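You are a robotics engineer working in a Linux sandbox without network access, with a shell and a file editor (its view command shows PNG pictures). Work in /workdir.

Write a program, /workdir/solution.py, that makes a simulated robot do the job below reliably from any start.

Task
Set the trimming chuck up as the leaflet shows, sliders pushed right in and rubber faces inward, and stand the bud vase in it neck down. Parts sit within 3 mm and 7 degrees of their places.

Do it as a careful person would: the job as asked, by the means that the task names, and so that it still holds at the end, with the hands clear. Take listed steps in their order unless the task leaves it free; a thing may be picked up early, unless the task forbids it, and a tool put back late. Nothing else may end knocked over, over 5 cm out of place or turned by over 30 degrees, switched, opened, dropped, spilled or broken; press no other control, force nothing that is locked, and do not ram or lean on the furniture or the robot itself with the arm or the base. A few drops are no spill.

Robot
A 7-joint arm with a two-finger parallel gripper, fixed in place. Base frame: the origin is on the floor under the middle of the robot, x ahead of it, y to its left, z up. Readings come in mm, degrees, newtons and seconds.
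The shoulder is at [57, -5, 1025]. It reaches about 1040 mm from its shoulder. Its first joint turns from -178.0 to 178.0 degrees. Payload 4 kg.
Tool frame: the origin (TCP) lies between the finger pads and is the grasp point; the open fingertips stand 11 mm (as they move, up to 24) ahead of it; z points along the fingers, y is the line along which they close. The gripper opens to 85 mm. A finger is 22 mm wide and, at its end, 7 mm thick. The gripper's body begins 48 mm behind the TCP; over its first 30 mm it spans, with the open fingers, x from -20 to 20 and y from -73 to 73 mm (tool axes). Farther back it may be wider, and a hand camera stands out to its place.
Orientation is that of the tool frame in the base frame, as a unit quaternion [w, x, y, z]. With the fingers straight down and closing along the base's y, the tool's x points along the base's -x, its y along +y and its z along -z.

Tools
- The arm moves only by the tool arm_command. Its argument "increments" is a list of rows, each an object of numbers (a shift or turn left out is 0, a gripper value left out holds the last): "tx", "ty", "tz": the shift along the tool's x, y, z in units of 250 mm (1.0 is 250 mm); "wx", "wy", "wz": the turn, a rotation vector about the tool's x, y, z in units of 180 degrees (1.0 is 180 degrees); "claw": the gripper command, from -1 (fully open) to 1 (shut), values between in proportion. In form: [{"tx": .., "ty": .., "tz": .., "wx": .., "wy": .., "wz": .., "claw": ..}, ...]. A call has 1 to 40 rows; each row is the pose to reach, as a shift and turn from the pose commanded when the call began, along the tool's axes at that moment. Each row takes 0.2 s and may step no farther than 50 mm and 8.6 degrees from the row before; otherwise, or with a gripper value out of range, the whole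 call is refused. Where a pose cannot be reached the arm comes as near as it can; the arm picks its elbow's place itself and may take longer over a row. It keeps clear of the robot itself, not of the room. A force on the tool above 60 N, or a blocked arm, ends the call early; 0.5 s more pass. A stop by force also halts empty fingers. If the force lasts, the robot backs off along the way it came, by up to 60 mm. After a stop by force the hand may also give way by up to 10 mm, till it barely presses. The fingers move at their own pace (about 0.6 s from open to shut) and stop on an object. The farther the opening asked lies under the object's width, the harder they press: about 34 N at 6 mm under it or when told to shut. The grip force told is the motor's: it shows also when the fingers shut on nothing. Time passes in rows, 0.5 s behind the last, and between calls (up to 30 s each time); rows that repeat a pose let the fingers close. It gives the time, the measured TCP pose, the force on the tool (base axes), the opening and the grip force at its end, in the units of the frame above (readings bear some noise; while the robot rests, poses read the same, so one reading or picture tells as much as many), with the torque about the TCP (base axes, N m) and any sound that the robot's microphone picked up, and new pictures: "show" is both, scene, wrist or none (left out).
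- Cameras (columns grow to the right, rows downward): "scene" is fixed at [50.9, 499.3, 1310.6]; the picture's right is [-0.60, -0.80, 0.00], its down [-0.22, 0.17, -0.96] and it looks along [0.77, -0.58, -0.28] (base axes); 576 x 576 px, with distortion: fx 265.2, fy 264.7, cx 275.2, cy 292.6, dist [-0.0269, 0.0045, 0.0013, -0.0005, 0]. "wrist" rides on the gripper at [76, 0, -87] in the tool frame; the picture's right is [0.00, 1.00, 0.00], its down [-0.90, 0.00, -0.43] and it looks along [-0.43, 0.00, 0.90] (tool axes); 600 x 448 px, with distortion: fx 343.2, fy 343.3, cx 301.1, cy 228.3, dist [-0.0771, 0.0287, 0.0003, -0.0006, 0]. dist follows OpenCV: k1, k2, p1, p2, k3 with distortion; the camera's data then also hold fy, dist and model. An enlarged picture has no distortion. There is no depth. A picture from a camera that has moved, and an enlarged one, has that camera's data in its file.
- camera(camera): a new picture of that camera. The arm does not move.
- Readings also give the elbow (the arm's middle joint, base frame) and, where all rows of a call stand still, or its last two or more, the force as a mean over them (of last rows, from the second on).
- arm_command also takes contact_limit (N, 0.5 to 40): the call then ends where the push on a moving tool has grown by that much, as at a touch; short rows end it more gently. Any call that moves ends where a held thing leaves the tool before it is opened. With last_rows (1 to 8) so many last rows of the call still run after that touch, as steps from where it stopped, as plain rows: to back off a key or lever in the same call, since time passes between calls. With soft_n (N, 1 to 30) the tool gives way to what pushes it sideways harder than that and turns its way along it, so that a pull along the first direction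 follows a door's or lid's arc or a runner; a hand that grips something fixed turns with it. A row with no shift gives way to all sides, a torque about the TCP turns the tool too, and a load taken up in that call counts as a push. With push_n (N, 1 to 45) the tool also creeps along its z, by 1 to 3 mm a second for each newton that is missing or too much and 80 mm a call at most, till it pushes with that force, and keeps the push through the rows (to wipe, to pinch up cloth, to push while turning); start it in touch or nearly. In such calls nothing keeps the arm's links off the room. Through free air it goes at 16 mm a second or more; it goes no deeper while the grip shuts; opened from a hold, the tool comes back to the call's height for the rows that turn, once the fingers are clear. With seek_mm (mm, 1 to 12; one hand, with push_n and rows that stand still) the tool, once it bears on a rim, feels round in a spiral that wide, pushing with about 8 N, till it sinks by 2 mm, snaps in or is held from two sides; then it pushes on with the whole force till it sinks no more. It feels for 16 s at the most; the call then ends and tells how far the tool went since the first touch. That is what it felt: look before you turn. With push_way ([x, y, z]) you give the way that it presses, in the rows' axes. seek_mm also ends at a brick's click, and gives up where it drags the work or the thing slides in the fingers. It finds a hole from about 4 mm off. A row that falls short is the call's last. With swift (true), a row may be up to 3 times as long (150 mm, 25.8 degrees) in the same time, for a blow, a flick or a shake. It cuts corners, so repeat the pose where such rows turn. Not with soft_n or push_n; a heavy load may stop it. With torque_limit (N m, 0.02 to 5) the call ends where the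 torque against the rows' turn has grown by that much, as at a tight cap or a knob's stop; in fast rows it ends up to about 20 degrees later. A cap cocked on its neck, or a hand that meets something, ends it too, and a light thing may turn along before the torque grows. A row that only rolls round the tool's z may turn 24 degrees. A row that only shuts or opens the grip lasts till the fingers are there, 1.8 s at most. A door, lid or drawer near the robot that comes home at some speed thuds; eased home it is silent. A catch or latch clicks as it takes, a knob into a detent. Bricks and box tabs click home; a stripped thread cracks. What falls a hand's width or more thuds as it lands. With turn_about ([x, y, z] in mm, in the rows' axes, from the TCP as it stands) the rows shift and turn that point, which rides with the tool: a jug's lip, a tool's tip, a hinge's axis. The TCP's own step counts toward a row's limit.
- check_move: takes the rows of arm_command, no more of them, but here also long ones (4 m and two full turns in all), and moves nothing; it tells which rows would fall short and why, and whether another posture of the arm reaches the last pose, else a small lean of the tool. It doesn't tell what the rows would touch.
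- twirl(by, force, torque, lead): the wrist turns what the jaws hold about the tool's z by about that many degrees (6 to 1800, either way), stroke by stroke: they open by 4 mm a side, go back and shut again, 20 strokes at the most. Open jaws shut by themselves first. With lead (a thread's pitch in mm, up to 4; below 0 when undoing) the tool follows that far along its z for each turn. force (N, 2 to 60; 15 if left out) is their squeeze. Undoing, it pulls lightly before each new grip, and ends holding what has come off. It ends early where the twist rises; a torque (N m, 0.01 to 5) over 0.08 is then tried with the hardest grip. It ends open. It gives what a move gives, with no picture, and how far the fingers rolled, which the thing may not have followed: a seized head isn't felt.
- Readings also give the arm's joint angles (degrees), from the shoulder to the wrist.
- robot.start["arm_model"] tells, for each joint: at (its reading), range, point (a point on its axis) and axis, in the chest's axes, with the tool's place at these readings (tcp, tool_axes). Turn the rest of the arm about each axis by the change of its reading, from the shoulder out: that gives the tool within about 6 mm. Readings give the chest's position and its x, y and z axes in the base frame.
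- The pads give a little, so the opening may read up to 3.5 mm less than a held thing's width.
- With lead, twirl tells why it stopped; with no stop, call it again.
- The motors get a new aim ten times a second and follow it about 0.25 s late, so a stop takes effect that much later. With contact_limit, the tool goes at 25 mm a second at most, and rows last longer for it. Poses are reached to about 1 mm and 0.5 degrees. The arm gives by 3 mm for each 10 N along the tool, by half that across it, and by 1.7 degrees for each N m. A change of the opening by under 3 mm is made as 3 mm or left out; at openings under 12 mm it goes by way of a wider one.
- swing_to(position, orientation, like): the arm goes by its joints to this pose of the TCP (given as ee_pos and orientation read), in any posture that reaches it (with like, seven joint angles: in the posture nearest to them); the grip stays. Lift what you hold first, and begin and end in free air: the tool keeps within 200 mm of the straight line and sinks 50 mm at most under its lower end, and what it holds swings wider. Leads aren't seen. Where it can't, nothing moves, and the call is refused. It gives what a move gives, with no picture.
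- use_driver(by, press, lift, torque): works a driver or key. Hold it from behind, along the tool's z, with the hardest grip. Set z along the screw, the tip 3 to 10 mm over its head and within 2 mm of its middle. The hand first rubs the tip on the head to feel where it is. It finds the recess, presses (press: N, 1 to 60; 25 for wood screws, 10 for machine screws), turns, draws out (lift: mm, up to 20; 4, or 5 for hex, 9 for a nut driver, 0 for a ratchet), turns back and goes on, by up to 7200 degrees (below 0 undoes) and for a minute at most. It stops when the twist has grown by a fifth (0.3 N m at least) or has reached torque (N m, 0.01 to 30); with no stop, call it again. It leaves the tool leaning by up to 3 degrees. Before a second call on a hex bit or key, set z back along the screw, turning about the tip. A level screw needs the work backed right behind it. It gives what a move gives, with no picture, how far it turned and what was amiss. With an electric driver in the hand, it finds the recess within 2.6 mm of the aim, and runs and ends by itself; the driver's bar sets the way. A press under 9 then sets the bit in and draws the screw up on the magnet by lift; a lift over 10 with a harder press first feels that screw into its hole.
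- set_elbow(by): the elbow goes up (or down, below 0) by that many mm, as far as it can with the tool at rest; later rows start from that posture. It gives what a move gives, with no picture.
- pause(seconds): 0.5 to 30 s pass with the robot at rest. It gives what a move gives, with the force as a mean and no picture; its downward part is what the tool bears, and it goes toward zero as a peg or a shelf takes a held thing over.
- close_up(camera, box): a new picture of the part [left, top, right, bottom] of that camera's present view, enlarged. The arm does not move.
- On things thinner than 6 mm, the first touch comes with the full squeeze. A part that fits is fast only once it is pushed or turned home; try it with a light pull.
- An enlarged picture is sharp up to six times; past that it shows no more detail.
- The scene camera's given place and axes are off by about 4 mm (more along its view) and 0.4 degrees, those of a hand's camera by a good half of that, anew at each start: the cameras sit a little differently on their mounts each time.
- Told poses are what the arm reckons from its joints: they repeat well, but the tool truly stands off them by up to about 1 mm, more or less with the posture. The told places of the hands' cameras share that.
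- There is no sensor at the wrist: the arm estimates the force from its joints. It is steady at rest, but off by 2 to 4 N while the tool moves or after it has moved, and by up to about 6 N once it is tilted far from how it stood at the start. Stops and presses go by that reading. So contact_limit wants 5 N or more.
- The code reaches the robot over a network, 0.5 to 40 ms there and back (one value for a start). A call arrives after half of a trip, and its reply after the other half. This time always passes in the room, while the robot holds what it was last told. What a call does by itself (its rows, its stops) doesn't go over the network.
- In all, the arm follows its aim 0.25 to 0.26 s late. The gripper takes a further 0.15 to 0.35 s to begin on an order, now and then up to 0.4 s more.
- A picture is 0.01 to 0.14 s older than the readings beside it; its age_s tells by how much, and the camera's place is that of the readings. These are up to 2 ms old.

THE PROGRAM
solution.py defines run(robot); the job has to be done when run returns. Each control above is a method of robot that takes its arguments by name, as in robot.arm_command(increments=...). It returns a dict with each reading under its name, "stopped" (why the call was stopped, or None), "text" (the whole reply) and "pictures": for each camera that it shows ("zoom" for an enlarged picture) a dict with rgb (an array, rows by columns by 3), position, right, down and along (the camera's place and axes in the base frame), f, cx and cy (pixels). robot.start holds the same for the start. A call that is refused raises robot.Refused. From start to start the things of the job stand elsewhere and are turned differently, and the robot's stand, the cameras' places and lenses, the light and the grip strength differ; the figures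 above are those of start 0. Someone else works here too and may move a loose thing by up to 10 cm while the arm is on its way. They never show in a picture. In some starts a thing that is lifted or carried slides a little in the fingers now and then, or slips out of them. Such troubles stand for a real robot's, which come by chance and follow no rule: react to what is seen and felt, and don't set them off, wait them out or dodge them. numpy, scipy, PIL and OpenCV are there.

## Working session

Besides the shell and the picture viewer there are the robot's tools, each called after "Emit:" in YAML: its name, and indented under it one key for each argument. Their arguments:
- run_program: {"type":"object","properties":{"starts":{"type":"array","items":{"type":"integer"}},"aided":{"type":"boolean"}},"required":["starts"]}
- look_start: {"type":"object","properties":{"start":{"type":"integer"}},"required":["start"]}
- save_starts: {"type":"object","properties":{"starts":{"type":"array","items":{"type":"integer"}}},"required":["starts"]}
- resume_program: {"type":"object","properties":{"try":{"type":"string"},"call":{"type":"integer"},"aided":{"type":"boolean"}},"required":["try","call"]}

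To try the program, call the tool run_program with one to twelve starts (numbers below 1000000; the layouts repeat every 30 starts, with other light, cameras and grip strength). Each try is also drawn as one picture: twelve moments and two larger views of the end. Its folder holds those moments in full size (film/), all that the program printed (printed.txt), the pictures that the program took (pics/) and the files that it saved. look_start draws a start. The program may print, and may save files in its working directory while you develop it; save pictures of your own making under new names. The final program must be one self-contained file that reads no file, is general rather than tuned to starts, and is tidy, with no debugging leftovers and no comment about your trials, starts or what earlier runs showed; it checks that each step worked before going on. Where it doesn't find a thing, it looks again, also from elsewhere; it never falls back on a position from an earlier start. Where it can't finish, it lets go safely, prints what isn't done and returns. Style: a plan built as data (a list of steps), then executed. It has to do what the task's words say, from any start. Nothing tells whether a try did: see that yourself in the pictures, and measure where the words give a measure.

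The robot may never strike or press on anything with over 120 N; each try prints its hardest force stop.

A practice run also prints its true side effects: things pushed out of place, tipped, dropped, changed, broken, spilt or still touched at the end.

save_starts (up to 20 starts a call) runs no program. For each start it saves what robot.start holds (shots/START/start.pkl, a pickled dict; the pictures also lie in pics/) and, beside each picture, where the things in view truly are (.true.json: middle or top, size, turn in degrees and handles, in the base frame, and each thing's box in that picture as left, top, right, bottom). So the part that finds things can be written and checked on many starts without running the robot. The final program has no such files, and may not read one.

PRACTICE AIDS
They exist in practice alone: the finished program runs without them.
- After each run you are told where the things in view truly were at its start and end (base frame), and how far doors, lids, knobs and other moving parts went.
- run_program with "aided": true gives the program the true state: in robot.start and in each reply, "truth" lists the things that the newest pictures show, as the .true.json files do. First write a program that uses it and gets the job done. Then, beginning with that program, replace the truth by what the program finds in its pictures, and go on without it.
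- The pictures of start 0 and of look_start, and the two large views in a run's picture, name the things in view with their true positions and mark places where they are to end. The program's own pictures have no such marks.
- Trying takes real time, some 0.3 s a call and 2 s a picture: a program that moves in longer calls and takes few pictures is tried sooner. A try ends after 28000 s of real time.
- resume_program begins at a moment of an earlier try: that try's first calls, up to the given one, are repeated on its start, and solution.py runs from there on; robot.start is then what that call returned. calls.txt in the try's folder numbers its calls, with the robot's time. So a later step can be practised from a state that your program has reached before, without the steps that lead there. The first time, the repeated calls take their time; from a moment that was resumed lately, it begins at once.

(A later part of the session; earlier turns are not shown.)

```bash
cd /workdir; ls dev/src runs | head -80; wc -l dev/src/*; cat dev/build.py
```

```text
dev/src:
1_frames.py
2_shapes.py
3_vision.py
4_finders.py
5_reach.py
6_planner.py
7_arm.py
8_job.py

runs:
003_start7
004_start1
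005_start1
006_start1
007_start28
007_start7
007_start8
008_start17
009_start17
012_start17
013_start30
013_start59
014_start31
014_start36
014_start37
014_start45
014_start46
014_start48
014_start49
014_start50
014_start53
014_start58
014_start60
014_start89
015_start0
016_start0
016_start1
016_start2
016_start3
017_start10
017_start11
017_start12
017_start13
017_start4
017_start5
017_start6
017_start7
017_start8
017_start9
018_start14
018_start15
018_start16
018_start28
018_start29
018_start7
019_start16
019_start17
019_start18
019_start19
019_start20
019_start21
019_start22
019_start23
019_start24
019_start25
019_start26
019_start27
020_start0
020_start16
020_start19
020_start22
020_start25
021_start0
021_start16
021_start19
021_start22
022_start19
023_start19
023_start22
   68 dev/src/1_frames.py
  233 dev/src/2_shapes.py
  258 dev/src/3_vision.py
  306 dev/src/4_finders.py
   65 dev/src/5_reach.py
  178 dev/src/6_planner.py
   88 dev/src/7_arm.py
  600 dev/src/8_job.py
 1796 total
import glob,sys,os
D=os.path.dirname(os.path.abspath(__file__))
def source(): return ''.join(open(f).read() for f in sorted(glob.glob(D+'/src/[1-9]_*.py'))).rstrip()+'\n'
if __name__=='__main__':
    s=source()
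    if 'final' not in sys.argv:
        s+=open(D+'/log.py').read()
        if len(sys.argv)>1: s+='DROPS = %r\n'%{(a.split(':')[0],int(a.split(':')[1])):float(a.split(':')[2]) for a in sys.argv[1:]}+open(D+'/drop.py').read()
    else: s=''.join(l for l in s.splitlines(True) if not l.strip().startswith('trace('))
    open(D+'/../solution.py','w').write(s); print(len(s.split('\n')),'lines')
```

```bash
cd /workdir; cat dev/src/8_job.py
```

```text
# ------------------------------------------------------------------------------------------ job

SURVEY_HEIGHT = 1120.0
ELBOW_UP = [0, 20, 0, 70, 0, 90, 0]
# Bearing, distance and pitch of the hand for pictures of the whole bench.
SURVEY = [(-14, 470, 20), (-14, 540, 35), (12, 540, 35), (12, 470, 20), (38, 470, 20), (38, 540, 35)]
WIDER_SURVEY = [(62, 540, 35), (62, 470, 20), (25, 600, 42), (0, 600, 42), (0, 420, 8), (-38, 470, 20), (-38, 540, 35)]
# Yaw and lean of the hand for pictures of one thing.
PLATE_VIEWS, PART_VIEWS, BLOCK_VIEWS = [(0, 35), (90, 0), (0, -15), (-90, 0)], [(0, 40), (90, 0), (-90, 0)], [(0, 30)]
NUDGES = [(0, 0), (0, 0), (0, 0.9), (0, -0.9), (1.4, 0), (-1.4, 0), (0, 1.8), (0, -1.8)]
PARTS = {SLIDER: 3, ROD: 3, JAW: 3, VASE: 1}
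# How far a part in its place may be shifted and turned; a jaw sags inward on its rod.
PLAY = {SLIDER: (3, 0.5, 0.3, 0.2, 0.3, 1), ROD: (0.3, 0.3, 0.3, 0.7, 0.7, 1), JAW: (1.5, 1.5, 0.3, 0.7, 0.5, 1),
        VASE: (2, 2, 0.5, 0.5, 0.5, 0.01)}
JAW_SAG = turn(y=-4.5)
# How far a held part may be shifted and turned between the pads.
OFF_CENTRE, SLID, SWUNG = (1.5, 1.5, 0.05, 0.1, 0.1, 0.2), (0.2, 1, 4, 0.1, 0.1, 0.2), (0.2, 1, 4, 0.1, 1, 0.2)
CHUCK = np.vstack([PLATE.corners, box(-60, 60, -60, 60, 0, 115)])


class Job:
    """What is known of the bench, and the actions on it."""

    def __init__(self, robot):
        self.arm = Arm(robot)
        self.plate = self.block = self.level = self.ground = self.bare = self.top = None
        self.region = np.zeros(GRID_SIZE[::-1], bool)
        self.earlier = []       # views of the bench before the first rod is moved
        self.loose = []         # parts that lie about
        self.fitted = {}        # (shape, slot): pose on the plate, in the plate's frame
        self.held = None        # the part in the fingers, with its pose in the tool frame
        self.grasp = None       # how it was meant to be held
        self.width = 0          # and how wide it is there
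        self.failed = []        # hand poses at which a grip or a fitting was begun and not finished

    # what is where

    def on_plate(self, shape, pose):
        return Thing(shape, self.plate.pose @ pose)

    def assembly(self):
        return [self.on_plate(shape, pose) for (shape, _), pose in self.fitted.items()]

    def things(self, without=None):
        known = [self.plate] + [self.block] * (self.block is not None) + self.assembly() + self.loose
        return [t for t in known if without is None or t.shape is not without.shape or norm(t.middle - without.middle) > 1]

    def space(self, without=None):
        return Space(self.ground, self.things(without), self.failed)

    def strays(self):
        """The loose parts that lie on the plate or lean on it, the highest first."""
        strays = [thing for thing in self.loose if norm((thing.middle - self.plate.middle)[:2]) < PLATE_RADIUS + 10]
        return sorted(strays, key=lambda thing: -thing.summit[2])

    def doubtful(self, thing):
        """Whether a grip has failed where this part is seen."""
        return any(norm((thing.middle - pose[:3, 3])[:2]) < 30 for pose in self.failed)

    def carried(self):
        return Thing(self.held.shape, self.arm.pose @ self.held.pose)

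    def in_place(self, shape, slot):
        return (shape, slot) in self.fitted and seated(shape, slot, self.fitted[shape, slot])

    def place_for(self, shape, slot):
        """Where to lower a part: a slider into its slot's mouth, a jaw onto its rod as that leans."""
        if shape is SLIDER:
            return seat(SLIDER, slot) @ shift(SLOT_MOUTH - SLOT_HOME)
        if shape is JAW:
            off = apply(self.fitted[ROD, slot], (0, 0, 70)) - apply(seat(ROD, slot), (0, 0, 70))
            return shift(*off[:2]) @ seat(JAW, slot)
        return seat(shape, slot)

    # moving

    def travel(self, goal):
        if self.ground is None:
            return self.arm.follow([within_reach(pose) for pose in between(self.arm.aim, goal) + [goal]])
        load = np.zeros((0, 3))
        if self.held:
            load = apply(self.held.pose, np.vstack([self.held.shape.corners, self.held.shape.points[::4]]))
        else:
            self.arm.keep_elbow_up(self.arm.aim[2, 3] > self.level + 200)
        self.arm.follow(self.space().route(self.arm.aim, goal, self.arm.gap, load))
        self.check_hold()

    def rise(self, height):
        self.arm.follow([within_reach(pose) for pose in between(self.arm.aim, shift(z=height) @ self.arm.aim, 30)])

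    def check_hold(self):
        if self.held and self.arm.gap < self.width - 4:
            raise Trouble(f'the {self.held.shape.name} is no longer in the fingers')

    # looking

    def sweep(self, stations):
        views = []
        for bearing, distance, pitch in stations:
            self.travel(turn(z=bearing) @ shift(distance, 0, SURVEY_HEIGHT) @ DOWN @ turn(y=pitch))
            views.append(self.arm.picture())
        return views

    def views_of(self, points, stations):
        """Enlarged pictures of these points from several sides."""
        views, middle, space = [], (points.min(0) + points.max(0)) / 2, self.space()
        for yaw, lean in stations:
            leans = sorted(range(-20, 60, 5), key=lambda other: abs(other - lean))
            poses = (looking_at(middle, 330, yaw, other) for other in leans)
            pose = next((pose for pose in poses if space.site_cost(pose, 70, 0) < np.inf), None)
            if pose is not None:
                self.travel(pose)
                views.append(self.arm.close_up(points))
        return views

    def map_obstacles(self, views, close=()):
        """Notes the heights of what is not part of the job, and the region where parts may lie."""
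        self.bare, self.top = table_top(views, self.plate)
        leaflets = leaflet_heights(views, self.level, self.top, [thing for thing in self.loose if thing.shape is VASE])
        others = other_heights(views, close, self.level, self.top, self.things())
        self.ground = np.float32(self.level) + np.where(leaflets > 0, leaflets, others)
        self.region |= self.top & (leaflets == 0) & (norm(CELL_PLACES - self.plate.middle[:2], axis=2) < 480)

    def survey(self):
        """Finds the plate, what is on it, the loose parts and the obstacles."""
        known = self.plate
        self.arm.grip(85)
        views = self.sweep(SURVEY)
        if known is None:
            self.arm.camera.balance(views)
        levels = range(660, 821, 10) if known is None else [self.level]
        plate = find_plate(views, levels)
        if plate is None:
            views += self.sweep(WIDER_SURVEY)
            plate = find_plate(views, levels)
        if plate is None:
            raise Trouble('the chuck plate is not in sight')
        outward = (plate.middle - SHOULDER if known is None else known.pose[:3, 0])
        self.plate = Thing(PLATE, max((plate.pose @ like for like in PLATE.likes), key=lambda pose: pose[:3, 0] @ outward))
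        self.level = self.plate.pose[2, 3]
        self.map_obstacles(views)
        close = self.views_of(apply(self.plate.pose, CHUCK), PLATE_VIEWS)
        for _ in range(3 if known is None else 0):
            self.plate = calibrate(views + close, self.plate)
            self.level = self.plate.pose[2, 3]
        self.inspect(close)
        if not self.gather(views, close):
            views += self.sweep(WIDER_SURVEY)
            self.gather(views, close)
        self.map_obstacles(views, close)
        trace('survey', self.level, *self.things())

    def gather(self, views, close):
        """Finds the loose parts; tells whether all that are needed were found."""
        self.loose, self.block = [], None
        self.map_obstacles(views)

        def missing(shape):
            return max(0, PARTS[shape] - sum(thing.shape is shape for thing in self.things()))

        self.block = next(iter(find_standing(views, BLOCK, 1, self.level, self.region, self.things())), None)
        if self.block and missing(ROD):
            near = self.views_of(apply(self.block.pose, box(-65, 65, -30, 30, 0, 80)), BLOCK_VIEWS) or views
            self.block = refine(near, self.block, (3, 1.5))
            rods = [Thing(ROD, self.block.pose @ hole) for hole in BLOCK_HOLES]
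            trace('rods', np.array([10 * support(near, ROD, rod.pose, [self.block]) for rod in rods]))
            self.loose = [rod for rod in rods if support(near, ROD, rod.pose, [self.block]) > 0.6]
        for shape in filter(missing, (SLIDER, JAW, VASE)):
            standing = find_standing(views, shape, missing(shape), self.level, self.region, self.things())
            self.loose += [thing for thing in standing if not self.doubtful(thing)]
        for view in views + close:
            view.compare(self.earlier, self.level + PLATE_TOP)
        for shape in filter(missing, (VASE, JAW, SLIDER, ROD)):
            for thing in self.find_fallen(views, close, shape, missing(shape)):
                pose = inv(self.plate.pose) @ thing.pose
                slot = next((slot for slot in range(PARTS[shape]) if seated(shape, slot, pose)), None)
                if slot is None:
                    self.loose.append(thing)
                else:
                    self.fitted[shape, slot] = seat(shape, slot)
        return not any(map(missing, PARTS))

    def find_fallen(self, views, close, shape, count):
        """Up to count parts that have come to lie in any way; the views taken to check them are added to close."""
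        others, scored = self.things(), []
        for guesses in guess_fallen(views + close[:len(PLATE_VIEWS)], shape, count + 3, self.plate, self.region, others):
            points = np.vstack([apply(guess.pose, shape.corners) for guess, _ in guesses])
            near = self.views_of(np.vstack([points - 25, points + 25]), PART_VIEWS)
            close += near
            score, thing = closest_fit(near or views, guesses, others)
            trace('closer', len(near), score, thing)
            if all(norm(thing.middle - other.middle) > 9 for other in others if other.shape is shape):
                scored.append((score, thing))
            if len(distinct(scored, count, 0.78)) == count:
                break
        return distinct(scored, count, 0.65)

    def measure(self, views, shape, slot):
        """Fits a part to its place, a slider anywhere along its slot; gives a score and its pose on the plate."""
        pose, others = seat(shape, slot) @ (JAW_SAG if shape is JAW else np.eye(4)), [self.plate] + self.assembly()
        others += [self.on_plate(SLIDER, seat(SLIDER, slot))] * (shape is ROD)
        ignored = screens(views, others)
        if shape is SLIDER:
            pose = max((pose @ shift(x) for x in range(0, 56, 2)),
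                       key=lambda pose: overlap(views, self.on_plate(SLIDER_HEAD, pose), ignored))
        thing = self.on_plate(shape, pose)
        thing = refine(views, thing, (2.5, 1.5, 1), others, PLAY[shape], thing.pose)
        if shape is SLIDER:
            ignored = [screen | (view.cover([thing]) > view.cover([Thing(SLIDER_HEAD, thing.pose)]))
                       for view, screen in zip(views, ignored)]
        return likeness(views, thing, others, ignored), inv(self.plate.pose) @ thing.pose

    def inspect(self, views):
        """Finds out, from the top down, which parts are on the plate."""
        self.plate, expected, self.fitted = refine(views, self.plate, (4, 2, 1), self.assembly()), self.fitted, {}
        for shape, slot in [(VASE, 0)] + list(product((JAW, ROD, SLIDER), range(3))):
            score, pose = self.measure(views, shape, slot)
            trace('inspect', shape.name, slot, score, apply(inv(seat(shape, slot)) @ pose, shape.middle) - shape.middle, rotvec(inv(seat(shape, slot)) @ pose)) if score > 0.35 else 0
            if score > (0.48 if (shape, slot) in expected else 0.62):
                self.fitted[shape, slot] = pose
            elif (JAW, slot) in self.fitted:
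                self.fitted[shape, slot] = seat(shape, slot)

    def look_again(self, thing):
        """A close look at a part before it is taken; gives it as it lies now."""
        shape, others = thing.shape, [o for o in self.things(thing) if norm(o.middle - thing.middle) < 150]
        in_block = shape is ROD and self.block is not None and thing.upright and norm(thing.middle - self.block.middle) < 60
        around = apply(self.block.pose, BLOCK.corners) if in_block else thing.middle + box(*(-1, 1) * 3) * (shape.radius * 0.6 + 8)
        views = [self.arm.close_up(np.vstack([around, apply(thing.pose, shape.corners)]))]
        if in_block:
            block = refine(views, self.block, (5, 3, 1.5, 1), [o for o in self.loose if o.shape is ROD])
            thing = Thing(ROD, block.pose @ inv(self.block.pose) @ thing.pose)
            thing = refine(views, thing, (1, 0.7), [block], (0.3, 0.3, 0.01, 0.01, 0.01, 0.5))
            score = min(support(views, ROD, thing.pose, [block]), support(views, BLOCK, block.pose, [thing]))
        else:
            thing = refine(views, thing, (4, 2, 1, 0.7), others, (5, 5, 0.3, 0.05, 0.05, 10))
            score = max(likeness(views, thing, others), support(views, shape, thing.pose, others) - 0.15)
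        trace('look', score, thing)
        if score < 0.55 or right_way_up(views, thing, others) is not thing:
            raise Trouble(f'the {shape.name} does not lie as it was seen')
        return thing

    def look_at_hold(self, lifted=True):
        """Finds how the part sits in the fingers: off to a side when just gripped, maybe slid down once lifted."""
        start, tool = self.carried(), self.arm.pose
        views = [self.arm.close_up(np.vstack([apply(shift(z=up) @ start.pose, start.shape.corners) for up in (3, -8)]))]
        level = np.cross(tool[:3, 1], (0, 0, 1))
        level /= norm(level)
        pivot = frame(np.c_[level, tool[:3, 1], np.cross(level, tool[:3, 1])], apply(tool, (0, 0, 12)))

        def best_hold(spread, tilts=(0,)):
            moves = [shift(*start.middle - (0, 0, down)) @ spin(tilt * tool[:3, 1]) @ shift(*-start.middle)
                     for down, tilt in product(range(0, 16 if lifted else 1, 3), tilts)]
            fits = [refine(views, Thing(start.shape, move @ start.pose), (3, 1.5, 0.7), (), spread, pivot) for move in moves]
            scores = [support(views, fit.shape, fit.pose) - 0.01 * norm(fit.middle - start.middle) for fit in fits]
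            return max(scores), fits[np.argmax(scores)]

        score, best = best_hold(SWUNG if lifted else OFF_CENTRE)
        if lifted and apart(best.pose, start.pose)[1] < 1.5:      # a tilt too small to be sure of counts as none
            score, best = best_hold(SLID)
        trace('hold' if lifted else 'ref', score, (best.middle - start.middle) @ pivot[:3, :3], rotvec(inv(tool) @ best.pose @ inv(self.held.pose))[1], best)
        self.held = Thing(start.shape, inv(tool) @ best.pose)
        if score < 0.45 or (lifted and start.shape is JAW and best_hold(SWUNG, (-11, 11))[0] > score + 0.12):
< truncated lines 264-294 >
...et down there."""
        for spot in space.parking(shape, self.bare, self.level, self.plate.middle):
            yield [Thing(shape, spot @ yaw @ rest) for rest in rests for yaw in yaws(12)]

    def placing_costs(self, space, goal, grasps):
        costs = space.sites(goal, grasps, VASE_HOVER if goal.shape is VASE else PLACE_HOVER)[0]
        if goal.shape is SLIDER:
            home = Thing(SLIDER, goal.pose @ shift(SLOT_HOME - SLOT_MOUTH))
            costs = np.maximum(costs, space.sites(home, grasps, PLACE_HOVER)[0])
        return costs

    def choose(self, parts, goal):
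        """The best way to bring one of these parts to the goal, if need be by way of the table."""
        shape, grasps, space = goal.shape, grasps_of(goal.shape), self.space(parts[0] if len(parts) == 1 else None)
        own = np.array([grasp.cost for grasp in grasps])
        picks = [self.space(part).sites(part, grasps, PICK_HOVER) for part in parts]
        taking = np.array([costs for costs, _ in picks]) + own
        direct = onward = self.placing_costs(space, goal, grasps)
        parks, sites = [], np.zeros((0, len(grasps)))
        for bearable, more in zip((6, 13, 20, 20), self.parks(space, shape, shape.rests)):
            if (taking + onward).min() < bearable:
                break
            parks += more
            sites = np.vstack([sites, [space.sites(park, grasps, PICK_HOVER)[0] for park in more]])
            for _ in range(3):
                parking = sites + (sites + own + onward).min(1, keepdims=True) + 2
                onward = np.minimum(direct, parking.min(0))
        if (taking + onward).min() == np.inf:
            return self.way_out(parts)
        part, grasp = np.unravel_index((taking + onward).argmin(), taking.shape)
        park = parks[parking[:, grasp].argmin()] if onward[grasp] < direct[grasp] else None
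        trace('choose', parts[part].middle, 'cost', taking[part, grasp], onward[grasp], 'width', grasps[grasp].width, 'lean', np.degrees(np.arccos(np.clip(-grasps[grasp].pose[2, 2], -1, 1))), park and park.middle)
        return Move(Thing(shape, picks[part][1][grasp]), grasps[grasp], park is None, park)

    def way_out(self, parts):
        """Any grip by which a hemmed-in part can be brought into the open; None if there is none."""
        best = np.inf, None
        for part in parts:
            space = self.space(part)
            options = [*product([part.pose], rough_grasps(part)),
                       *product([part.pose @ like for like in part.shape.likes], grasps_of(part.shape))]
            for pose, grasp in options:
                cost = grasp.cost + space.site_cost(pose @ grasp.pose, grasp.width, PICK_HOVER)
                if cost < best[0]:
                    best = cost, Move(Thing(part.shape, pose), grasp, False)
        trace('way out', best[0], best[1] and best[1].grasp.width, best[1] and best[1].grasp.cost)
        return best[1] if best[0] < 7 else None

    def pose_for(self, goals, hover):
        """Of the goals for the held part, and their like poses, the one that suits the hand best."""
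        space, grasp = self.space(), self.grasp
        options = [(goal.pose @ like, 2.0 * (not goal.upright)) for goal in goals for like in goal.shape.likes]
        for room in (FINGER_ROOM, 0, -20):
            costs = [cost + space.site_cost(pose @ grasp.pose, grasp.width, hover, room)
                     + 0.002 * apart(pose @ grasp.pose, self.arm.aim)[1] for pose, cost in options]
            if min(costs) < np.inf:
                return options[np.argmin(costs)][0]
        raise Trouble(f'the {self.held.shape.name} cannot be set down with this grip')

    # handling

    def take(self, thing, grasp):
        """Grips a part, after a close look at it."""
        arm, shape = self.arm, thing.shape
        self.failed.append(thing.pose @ grasp.pose)
        arm.grip(grasp.width + OPENING)
        self.travel(shift(z=PICK_HOVER) @ thing.pose @ grasp.pose)
        hand = self.look_again(thing).pose @ grasp.pose
        arm.go(shift(z=PICK_HOVER - 10) @ hand)
        for _ in range(2):
            if arm.aim[2, 3] > hand[2, 3] + 1:
                arm.feel((0, 0, hand[2, 3] - arm.aim[2, 3]), 7)
        if arm.aim[2, 3] > hand[2, 3] + 3:
            raise Trouble(f'the fingers met something on their way to the {shape.name}')
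        arm.grip(0)
        trace('gripped', arm.gap, arm.pose[:3, 3] - hand[:3, 3])
        if not min(shape.holds[0][1], grasp.width) - 3.5 < arm.gap < grasp.width + 3.5:
            raise Trouble(f'the fingers missed the {shape.name}')
        self.failed.pop()
        self.loose = [other for other in self.loose if other in self.things(thing)]
        slip = (hand[:3, 3] - arm.pose[:3, 3]) @ hand[:3, :3] * (1, 0, 1)
        self.held, self.grasp, self.width = Thing(shape, shift(*slip) @ inv(grasp.pose)), grasp, round(arm.gap)

    def lower(self, pose):
        """Lowers the held part to a pose, till it bears; tells whether it has gone in far enough to be let go."""
        shape, hand = self.held.shape, pose @ inv(self.held.pose)
        self.arm.go(shift(z=self.arm.aim[2, 3] - hand[2, 3] - 4) @ hand)
        touched = self.arm.feel((0, 0, hand[2, 3] - 14 - self.arm.aim[2, 3]), 7)
        self.check_hold()
        trace('lowered', touched, self.arm.pose[:3, 3] - hand[:3, 3])
        if not touched:
            raise Trouble(f'the {shape.name} meets nothing at its place')
        return -7 < self.arm.pose[2, 3] - hand[2, 3] < (10 if shape in (ROD, JAW) else 7)

    def let_go(self):
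        self.arm.grip(self.width + OPENING)
        self.held = None
        self.rise(PICK_HOVER)

    def set_aside(self, park=None):
        """Sets the held part down on the table: so that it lies still if the grip allows, else as it is turned."""
        shape, space = self.held.shape, self.space()
        try:
            pose = self.pose_for([park] if park else next(self.parks(space, shape, shape.rests)), PICK_HOVER)
        except Trouble:
            as_held = shape.laid(frame(self.carried().pose[:3, :3]))
            pose = self.pose_for(next(self.parks(space, shape, [as_held])), PICK_HOVER)
        self.travel(shift(z=PLACE_HOVER) @ pose @ inv(self.held.pose))
        if not self.arm.feel((0, 0, -PLACE_HOVER - 20), 7):
            raise Trouble(f'the {shape.name} does not bear on the table')
        self.loose.append(Thing(shape, pose))
        self.let_go()

    def lift(self, parts, move):
        """Takes up a part as chosen; where no grip was found, draws one of the parts into the open instead."""
        if move is None:
            self.drag_out(parts)
            raise Trouble(f'a {parts[0].shape.name} was hemmed in and had to be drawn out')
        self.take(move.thing, move.grasp)
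        if move.direct:
            self.look_at_hold(lifted=False)
        self.rise(LIFT)
        self.check_hold()

    def fetch(self, shape, place):
        """Takes a part so that it can go to a place on the plate; one that has strayed onto the plate goes first."""
        parts = [part for part in self.strays() if part.shape is shape][:1] or [part for part in self.loose if part.shape is shape]
        if not parts:
            raise Trouble(f'no loose {shape.name} is in sight')
        for _ in range(5):
            move = self.choose(parts, self.on_plate(shape, place))
            self.lift(parts, move)
            if move.direct:
                return
            self.set_aside(move.park)
            parts = self.loose[-1:]
        raise Trouble(f'no good grip on the {shape.name} was found')

    def clear_plate(self, needed):
        """Takes away what has strayed onto the plate and is not the part needed next."""
        strays = self.strays()[:1]
        if strays and strays[0].shape is not needed:
            self.lift(strays, self.way_out(strays))
            self.set_aside()
            raise Trouble(f'a {strays[0].shape.name} was in the way on the plate')

    def insert(self, place):
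        """Lowers the held part to a place on the plate, looking anew whenever it sticks."""
        shape = self.held.shape
        hover = shift(z=VASE_HOVER if shape is VASE else PLACE_HOVER)
        like = inv(self.plate.pose @ place) @ self.pose_for([self.on_plate(shape, place)], hover[2, 3])
        self.failed.append(self.plate.pose @ place @ like @ inv(self.held.pose))
        self.travel(hover @ self.failed[-1])
        for nudge in NUDGES:
            for _ in range(3):
                self.look_at_plate()
                self.look_at_hold()
                above = hover @ self.plate.pose @ place @ like @ inv(self.held.pose)
                if max(apart(above, self.arm.aim)) < 5:
                    break
                self.arm.go(above)
            if self.lower(self.plate.pose @ place @ shift(*nudge) @ like):
                self.failed.pop()
                return
            self.rise(above[2, 3] - self.arm.aim[2, 3])
        raise Trouble(f'the {shape.name} does not go into its place')

    def push_home(self, slot):
        """Pushes the held slider along its slot till it meets the hub."""
        home = self.plate.pose @ seat(SLIDER, slot)
        outward = home[:3, 0]

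        def way_left():
            return (self.carried().middle - home[:3, 3]) @ outward

        for easing in ((0, 0, 1.0), (3, 0.7, 0.5), (3, -1.4, 0.5), (3, 0.7, -1.5)):
            self.arm.go(shift(*home[:3, :3] @ easing) @ self.arm.aim)
            self.arm.feel(-outward * (way_left() + 6), 8)
            trace('pushed', way_left())
            if way_left() < 3:
                break
        strained = (self.arm.pose[:3, 3] - self.arm.aim[:3, 3]) @ outward
        self.arm.go(shift(*outward * (strained - 1)) @ self.arm.aim)

    def shove(self, slot):
        """Pushes a slider that is already in its slot right in, with the shut fingers."""
        slider, space = self.on_plate(SLIDER, self.fitted[SLIDER, slot]), self.space()
        way = self.on_plate(SLIDER, seat(SLIDER, slot)).middle - slider.middle
        hands = [slider.pose @ pose for pose in shoves()]
        costs = [space.site_cost(hand, 0, PICK_HOVER) + strain(shift(*way) @ hand) for hand in hands]
        if min(costs) == np.inf:
            raise Trouble('the slider cannot be reached in its slot')
        trace('shove', min(costs), way)
        self.arm.grip(0)
        self.travel(shift(z=PICK_HOVER) @ hands[np.argmin(costs)])
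        if self.arm.feel((0, 0, -PICK_HOVER), 7):
            raise Trouble('the fingers met something on their way behind the slider')
        self.arm.feel(-slider.pose[:3, 0] * (norm(way) + 28), 8)
        self.arm.go(shift(*slider.pose[:3, 0] * 8) @ self.arm.aim)
        self.rise(PICK_HOVER)

    def drag_out(self, parts):
        """Draws one of some hemmed-in parts into the open, with the shut fingertips pressed lightly on its top."""
        cost, hand, way = min((self.space(part).drag(part, self.top) for part in parts), key=lambda drag: drag[0])
        if hand is None:
            raise Trouble(f'the {parts[0].shape.name} cannot be reached')
        trace('drag', cost, way, hand[:3, 2])
        self.arm.grip(0)
        self.travel(shift(z=PLACE_HOVER) @ hand)
        if self.arm.feel((0, 0, -PLACE_HOVER - 4), 5):
            self.arm.wipe(way, 6)

    def free_hand(self):
        """Sets down what is still held, and lifts the hand clear."""
        arm = self.arm
        if self.plate is None:
            self.rise(SURVEY_HEIGHT - arm.aim[2, 3])
            return arm.swing(shift(480, 0, SURVEY_HEIGHT) @ DOWN, ELBOW_UP)
        if self.held and arm.gap < self.width - 4:
            self.held = None
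        if not self.held and arm.gap > 3:
            arm.grip(arm.gap + 8)
        self.rise(np.clip(self.level + 240 - arm.aim[2, 3], 0, PICK_HOVER))
        if self.held:
            self.set_aside()

    # the steps

    def slide_in(self, shape, slot):
        """Lowers a slider into its slot's mouth and pushes it right in."""
        if (shape, slot) in self.fitted:
            return self.shove(slot)
        self.fetch(shape, self.place_for(shape, slot))
        self.insert(self.place_for(shape, slot))
        self.push_home(slot)
        self.let_go()

    def stand_rod(self, shape, slot):
        """Stands a rod in its slider; pictures taken beforehand help to find it, should it fall."""
        if not self.earlier:
            self.arm.grip(85)
            self.earlier = self.sweep(SURVEY) + self.views_of(apply(self.plate.pose, CHUCK), PLATE_VIEWS)
        self.set_on(shape, slot)

    def set_on(self, shape, slot):
        """Lowers a part into its place from above; one that sits there badly is taken off first."""
        if (shape, slot) in self.fitted:
            self.loose.append(self.on_plate(shape, self.fitted.pop((shape, slot))))
        self.fetch(shape, self.place_for(shape, slot))
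        self.insert(self.place_for(shape, slot))
        self.let_go()


# ----------------------------------------------------------------------------------------- plan

class Step(NamedTuple):
    words: str
    action: Callable
    part: Shape
    slot: int


PLAN = [
    *(Step(f'push slider {slot + 1} right in', Job.slide_in, SLIDER, slot) for slot in range(3)),
    *(Step(f'stand a rod in slider {slot + 1}', Job.stand_rod, ROD, slot) for slot in range(3)),
    *(Step(f'put a jaw on rod {slot + 1}, rubber face inward', Job.set_on, JAW, slot) for slot in range(3)),
    Step('stand the vase neck down between the jaws', Job.set_on, VASE, 0),
]
ROUNDS = 30         # each trouble starts a new round, with a new look at the whole bench
REPEATS = 6         # so many like troubles in a row end the job


def pending(job):
    return [step for step in PLAN if not job.in_place(step.part, step.slot)]


def work(job):
    """Looks at the bench, does the steps that are open, checking each, and looks at the result."""
    job.free_hand()
    job.survey()
    for step in pending(job):
        trace('STEP', step.words)
        job.clear_plate(step.part)
        step.action(job, step.part, step.slot)
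        job.confirm(step.part, step.slot)
    job.arm.grip(85)
    job.inspect(job.views_of(apply(job.plate.pose, CHUCK), PLATE_VIEWS))
    if pending(job):
        raise Trouble('not all parts are seen in their places')


def run(robot):
    job, troubles = Job(robot), []
    while len(troubles) < ROUNDS and troubles[-REPEATS:] != (troubles[-1:] or ['']) * REPEATS:
        try:
            work(job)
            print('Done: the chuck is set up and the vase stands in it.')
            return
        except (Trouble, robot.Refused) as trouble:
            print(f'Trouble: {trouble}.')
            trace('TROUBLE', trouble)
            troubles.append(str(trouble))
    try:
        job.free_hand()
    except (Trouble, robot.Refused) as trouble:
        print(f'The hand could not be freed: {trouble}.')
    print('Not done:', '; '.join(step.words for step in pending(job)))
```

```bash
cd /workdir; sed -n 260,298p dev/src/8_job.py; cat dev/src/6_planner.py; cat dev/src/7_arm.py
```

```text
            score, best = best_hold(SLID)
        trace('hold' if lifted else 'ref', score, (best.middle - start.middle) @ pivot[:3, :3], rotvec(inv(tool) @ best.pose @ inv(self.held.pose))[1], best)
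        self.held = Thing(start.shape, inv(tool) @ best.pose)
        if score < 0.45 or (lifted and start.shape is JAW and best_hold(SWUNG, (-11, 11))[0] > score + 0.12):
            raise Trouble(f'the {start.shape.name} does not sit well in the fingers')

    def look_at_plate(self):
        """Measures the plate from where the hand is; gives the picture."""
        others = self.assembly() + ([self.carried()] if self.held else [])
        views = [self.arm.close_up(apply(self.plate.pose, CHUCK))]
        plate = Thing(PLATE, shift(z=self.level - self.plate.pose[2, 3]) @ self.plate.pose)
        plate = refine(views, plate, (4, 2, 1), others, (5, 5, 0.3, 0.01, 0.01, 3))
        score = support(views, PLATE, plate.pose, others)
        trace('plate', score, plate.middle - self.plate.middle, rotvec(inv(self.plate.pose) @ plate.pose)[2])
        if score < 0.5:
            raise Trouble('the plate is not where it was seen')
        self.plate = plate
        return views

    def confirm(self, shape, slot):
        """Checks that the part just let go is in its place: from here, and if in doubt from all sides."""
        self.fitted.pop((shape, slot), None)
        score, pose = self.measure(self.look_at_plate(), shape, slot)
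        trace('confirm', slot, score, apply(inv(seat(shape, slot)) @ pose, shape.middle) - shape.middle, rotvec(inv(seat(shape, slot)) @ pose), self.on_plate(shape, pose))
        if score > 0.62 and seated(shape, slot, pose):
            self.fitted[shape, slot] = pose
        else:
            self.inspect(self.views_of(apply(self.plate.pose, CHUCK), PLATE_VIEWS))
        if not self.in_place(shape, slot):
            raise Trouble(f'the {shape.name} is not seen in its place')

    # choosing

    def parks(self, space, shape, rests):
        """For one free patch of the table after another, the poses in which a part may be set down there."""
        for spot in space.parking(shape, self.bare, self.level, self.plate.middle):
            yield [Thing(shape, spot @ yaw @ rest) for rest in rests for yaw in yaws(12)]

    def placing_costs(self, space, goal, grasps):
# ------------------------------------------------------------------------------------- planning

PICK_HOVER, PLACE_HOVER, VASE_HOVER = 55.0, 34.0, 100.0
LIFT = 40.0                                     # how high a part is carried over the bare table
OPENING = 15.0                                  # how much wider than a part the fingers open
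DRAG = 65.0                                     # how far a hemmed-in part is drawn
WAY_ROOM = 14.0                                 # how far a travelling hand keeps above what lies under it
FINGER_ROOM = 2.4                               # how far the fingers keep above what lies under them


def skin(boxes, spacing):
    """Points all over the faces of some boxes."""
    points = []
    for corners in boxes:
        low, high = corners.min(0), corners.max(0)
        grid = np.array(list(product(*(np.linspace(a, b, int((b - a) / spacing) + 2) for a, b in zip(low, high)))))
        points.append(grid[(np.isclose(grid, low) | np.isclose(grid, high)).any(1)])
    return np.vstack(points)


@lru_cache(maxsize=None)
def hand_skin(*gaps):
    """Points on the fingers, at each of these openings, and on the rest of the hand."""
    return skin([b for gap in gaps for b in finger_boxes(gap)], 9), skin(palm_boxes(max(gaps)), 18)


@dataclass(eq=False)
class Grasp:
    pose: np.ndarray        # of the TCP, in the part's frame
    width: int
    cost: float


def pinches(shape, pose, width):
    """Whether the pads cover enough of a part, with the TCP at this pose in the part's frame."""
    pad = apply(pose, np.mgrid[-10.5:11, 0:1, -37.5:0].reshape(3, -1).T + (0, 0, fingertip(width)))
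    return ((pad > shape.corners.min(0)) & (pad < shape.corners.max(0))).all(1).sum() > 50


@lru_cache(maxsize=None)
def grasps_of(shape):
    grasps = []
    for rank, (direction, width, point, bites) in enumerate(shape.holds):
        boxes = finger_boxes(width + 1) + palm_boxes(width)
        for side, pitch, (shallow, bite) in product((0, 180), range(-180, 180, 15), enumerate(bites)):
            pose = shift(*point) @ turn(z=direction + side) @ DOWN @ turn(y=pitch) @ shift(z=bite - fingertip(width))
            part = apply(inv(pose), np.vstack([shape.points, shape.corners]))
            if pinches(shape, pose, width) and not any(((part > b.min(0)) & (part < b.max(0))).all(1).any() for b in boxes):
                grasps.append(Grasp(pose, width, 1.2 * rank + 0.35 * shallow))
    return grasps


def fingertips_at(point):
    """Poses of the shut fingers, turned and leaning in many ways, with their lowest edge or their middle at a point."""
    leans = [(0, 0)] + [(side * pitch, side * 11) for pitch in (0, 15, 30, 45) for side in (1, -1)]
    return [shift(*point) @ yaw @ DOWN @ turn(y=pitch) @ shift(edge, 0, -fingertip(0))
            for yaw, (pitch, edge) in product(yaws(24), leans)]


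def shoves():
    """Poses of the shut fingers a little behind a slider, in the slider's frame."""
    poses = []
    for yaw, pitch in product(yaws(4), range(-60, 61, 15)):
        pose = yaw @ DOWN @ turn(y=pitch) @ shift(z=-fingertip(0))
        poses.append(shift(36 + 8 * abs(pose[0, 1]), 0, 19 - apply(pose, hand_skin(0)[0])[:, 2].min()) @ pose)
    return poses


class Space:
    """The heights of all that stands on the table, widened by a small, a middling and a large margin.

    failed holds hand poses that led to trouble; like ones cost more, so that a new try differs.
    """

    def __init__(self, ground, things, failed):
        heights, self.failed = ground.copy(), failed
        for thing in things:
            for corners, _ in thing.shape.pieces:
                corners, area = apply(thing.pose, corners), np.zeros(ground.shape, np.uint8)
                fill(area, cells(corners), 1)
                heights[area > 0] = np.maximum(heights[area > 0], corners[:, 2].max())
        self.tight, self.fair, self.roomy = (cv2.dilate(heights, disc(cells_wide)) for cells_wide in (1, 3, 6))

    @staticmethod
    def headroom(heights, points):
        column, row = np.clip(cells(points).round().astype(int), 0, np.subtract(GRID_SIZE, 1)).T
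        return (points[:, 2] - heights[row, column]).min()

    def site_cost(self, hand, width, hover, room=FINGER_ROOM):
        """How hard it is to come straight down to this hand pose, and to work the fingers there."""
        if hand[2, 2] > 0.05 or abs(hand[2, 1]) > 0.5:
            return np.inf
        cost = max(strain(hand), strain(shift(z=hover) @ hand))
        if cost == np.inf:
            return cost
        fingers, palm = (apply(hand, points) for points in hand_skin(width, width + OPENING))
        if self.headroom(self.tight, fingers) < room or self.headroom(self.fair, palm) < 2 * room:
            return np.inf
        lean = np.degrees(np.arccos(min(1.0, -hand[2, 2])))
        cost += sum(norm(hand[:3, 3] - pose[:3, 3]) < 20 and norm(hand[:3, :3] - pose[:3, :3]) < 0.25 for pose in self.failed)
        return (cost + lean / 40 + max(0.0, lean - 50) / 8 + 1.0 * (self.headroom(self.roomy, palm) < 15)
                + 0.8 * (self.headroom(self.fair, fingers) < room) + 0.3 * (self.headroom(self.roomy, fingers) < room))

    def sites(self, thing, grasps, hover):
        """For each grasp its cost at this thing, and the best of the thing's like poses to use."""
        poses = [thing.pose @ like for like in thing.shape.likes]
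        costs = np.array([[self.site_cost(pose @ g.pose, g.width, hover) for g in grasps] for pose in poses])
        return costs.min(0), [poses[k] for k in costs.argmin(0)]

    def clear_height(self, poses, points, height):
        """The least height of the TCP, from this one up, at which points on the hand pass clear at all the poses."""
        while height < 1200:
            lack = WAY_ROOM - min(self.headroom(self.roomy, apply(within_reach(at_height(pose, height)), points)) for pose in poses)
            if lack <= 0:
                return height
            height += min(lack + 1, 25)
        raise Trouble('there is no clear way for the hand')

    def route(self, start, goal, gap, load):
        """Rows from start to goal that rise only where needed; load holds points of a carried part."""
        points, stations = np.vstack([*hand_skin(round(gap)), load]), [start] + between(start, goal, 36)
        needs = [self.clear_height([a] + between(a, b, 12, 3), points, min(start[2, 3], b[2, 3]))
                 for a, b in zip(stations, stations[1:])]
        heights = np.maximum([start[2, 3]] + needs, needs + [goal[2, 3]])
        heights = np.minimum(np.maximum.accumulate(heights), np.maximum.accumulate(heights[::-1])[::-1])
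        corners = [start, *map(at_height, stations, heights), goal]
        rows = [row for a, b in zip(corners, corners[1:]) if max(apart(a, b)) > 0.5 for row in between(a, b, 44, 7.9)]
        return [within_reach(row) for row in rows] or [goal]

    def drag(self, part, top):
        """The best way to draw a part into the open by its top: its cost, the hand's pose and the shift."""
        points = apply(part.pose, np.vstack([part.shape.corners, part.shape.points]))
        crowding = cv2.GaussianBlur(np.clip(self.tight - points[:, 2].min(), 0, 100) + 100 * ~top, (0, 0), 30 / CELL)
        hands = [(self.site_cost(hand, 0, PICK_HOVER, 0), hand) for hand in fingertips_at(part.summit)]
        hands = sorted((pair for pair in hands if pair[0] < np.inf), key=lambda pair: pair[0])
        options = [(np.inf, None, None)]
        for yaw in yaws(18):
            way, stages = DRAG * yaw[:3, 0], (0.3, 0.55, 0.8, 1)
            end = tuple(cells(part.middle + way).round().astype(int)[::-1])
            if top[end] and all(self.headroom(self.tight, points + u * way) > -3 for u in stages):
                free = (pair for pair in hands if all(self.site_cost(shift(*u * way) @ pair[1], 0, 0, 0) < np.inf for u in stages))
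                cost, hand = next(free, (np.inf, None))
                options.append((cost + crowding[end] / 2, hand, way))
        return min(options, key=lambda option: option[0])

    def parking(self, shape, bare, level, near):
        """The middles of free patches of the table where a part may be set down, the best first."""
        room = cv2.distanceTransform((bare & (self.tight < level + 1)).astype(np.uint8), cv2.DIST_L2, 5) * CELL
        awkward = np.maximum(0, abs(norm(CELL_PLACES - SHOULDER[:2], axis=2) - 510) - 90)
        merit = (np.minimum(room, shape.radius + 55) - 0.5 * awkward - 1000 * (room < shape.radius + 6)
                 - 0.02 * norm(CELL_PLACES - near[:2], axis=2))
        while True:
            spot = peak_place(merit)
            yield shift(*spot, level)
            merit -= 200 * (norm(CELL_PLACES - spot, axis=2) < 80)


def rough_grasps(thing):
    """Grasps round a thing's middle that need not be square to its faces."""
    grasps, level_axis = [], thing.pose[:3, abs(thing.pose[2, :3]).argmin()]
    for yaw, pitch, bite, aside in product(yaws(24), range(-45, 46, 15), (8, 2, -1, -4), (0, -9, 9)):
        pose = inv(thing.pose) @ shift(*thing.middle) @ turn(z=heading(level_axis)) @ yaw @ DOWN @ turn(y=pitch)
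        width = round(np.ptp(thing.shape.corners @ pose[:3, 1]))
        skew = np.degrees(np.arccos(min(1.0, abs(pose[:3, 1]).max())))
        pose = pose @ shift(aside, 0, bite - fingertip(width))
        if width + OPENING <= 85 and pinches(thing.shape, pose, width):
            grasps.append(Grasp(pose, width, skew / 20 + (8 - bite) / 10 + abs(aside) / 9))
    return grasps


@dataclass(eq=False)
class Move:
    thing: Thing            # what to take, in that one of its like poses that the grasp refers to
    grasp: Grasp
    direct: bool            # whether it can go straight to its goal, or is first set down for a better grip
    park: Thing = None      # how to set it down, if that matters


# ------------------------------------------------------------------------------------------ arm

class Arm:
    """The robot's controls in terms of poses. aim is the commanded pose, pose the measured one."""

    def __init__(self, robot):
        self.robot = robot
        self.note(robot.start)
        self.aim = self.pose
        self.camera = Camera(inv(self.pose) @ picture_pose(robot.start['pictures']['wrist']))

    def note(self, reply):
        w, x, y, z = reply['orientation']
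        self.pose = frame(Rotation.from_quat([x, y, z, w]).as_matrix(), reply['ee_pos'])
        self.gap, self.joints = reply['finger_gap'], reply['joint angles']
        return reply

    def send(self, poses, **options):
        steps = [inv(self.aim) @ pose for pose in poses]
        rows = [dict(zip(('tx', 'ty', 'tz', 'wx', 'wy', 'wz'), np.r_[s[:3, 3] / 250, rotvec(s) / 180].tolist()))
                for s in steps]
        reply = self.note(self.robot.arm_command(increments=rows, **options))
        stop = reply['stopped'] or ('a pose is out of reach' if 'out of reach' in reply['text'] else None)
        if stop and 'as much as was asked' not in stop:
            self.aim = self.pose
            raise Trouble(stop)
        return stop

    def follow(self, poses):
        """Runs through the poses in free air."""
        poses = [row for a, b in zip([self.aim] + poses, poses) for row in between(a, b, 45, 8)]
        for first in range(0, len(poses), 40):
            part = poses[first:first + 40]
            self.send(part)
            slip, twisted = self.pose[:3, 3] - part[-1][:3, 3], rotvec(inv(part[-1]) @ self.pose)
            self.aim = shift(*slip * (1 if norm(slip) > 2 else 0.25)) @ part[-1] @ spin(twisted * (1 if norm(twisted) > 1.5 else 0.1))

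    def go(self, pose):
        self.follow(between(self.aim, pose) + [pose])

    def feel(self, way, force):
        """Shifts the hand till it meets that much force; tells whether it did."""
        start, way = self.aim, np.asarray(way, float)
        count = int(norm(way) / 40) + 1
        touched = self.send([shift(*way * (k + 1) / count) @ start for k in range(count)], contact_limit=force)
        share = np.clip((self.pose[:3, 3] - start[:3, 3]) @ way / (way @ way), 0, 1) if touched else 1
        self.aim = shift(*way * share) @ start
        return bool(touched)

    def wipe(self, way, force):
        """Shifts the hand slowly while it presses down with that force."""
        count = int(norm(way) / 4) + 1
        self.send([shift(*way * (k + 1) / count) @ self.aim for k in range(count)],
                  push_n=force, push_way=(-self.aim[2, :3]).tolist())
        self.aim = self.pose

    def swing(self, pose, posture):
        x, y, z, w = Rotation.from_matrix(pose[:3, :3]).as_quat().tolist()
        self.note(self.robot.swing_to(position=pose[:3, 3].tolist(), orientation=[w, x, y, z], like=posture))
        self.aim = pose

    def keep_elbow_up(self, in_the_open):
        """The elbow drifts sideways as the hand turns; with the upper arm upright only a swing mends that."""
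        _, lift, swivel, *rest = self.joints
        if abs(swivel) > 25 and abs(lift) < 15 and in_the_open:
            self.swing(self.aim, [float(heading(wrist_of(self.aim))), lift, 0, *rest])
        elif abs(swivel) > 25:
            self.note(self.robot.set_elbow(by=200))

    def grip(self, gap):
        self.note(self.robot.arm_command(increments=[{'claw': float(np.clip(1 - gap / 42.5, -1, 1))}]))

    def picture(self):
        return View(self.robot.camera(camera='wrist')['pictures']['wrist'], self.pose, self.gap, self.camera)

    def close_up(self, points):
        """An enlarged picture of the part of the view that holds these points."""
        lens = self.robot.start['pictures']['wrist']
        size = np.array(lens['rgb'].shape[1::-1], float)
        seen = apply(inv(self.pose @ self.camera.mount @ self.camera.offset), points)
        pixels = seen[:, :2] / np.maximum(seen[:, 2:], 1.0) * lens['f'] + (lens['cx'], lens['cy'])
        low, high = np.clip([pixels.min(0), pixels.max(0)], 0, size)
        half = size / 2 * np.clip(((high - low + 12) / size).max(), 1 / 6, 0.98)
        middle = np.clip((low + high) / 2, half, size - half)
        reply = self.robot.close_up(camera='wrist', box=np.r_[middle - half, middle + half].round().astype(int).tolist())
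        return View(reply['pictures']['zoom'], self.pose, self.gap, self.camera)
```

```bash
cd /workdir; python3 dev/build.py
```

```text
1851 lines
```

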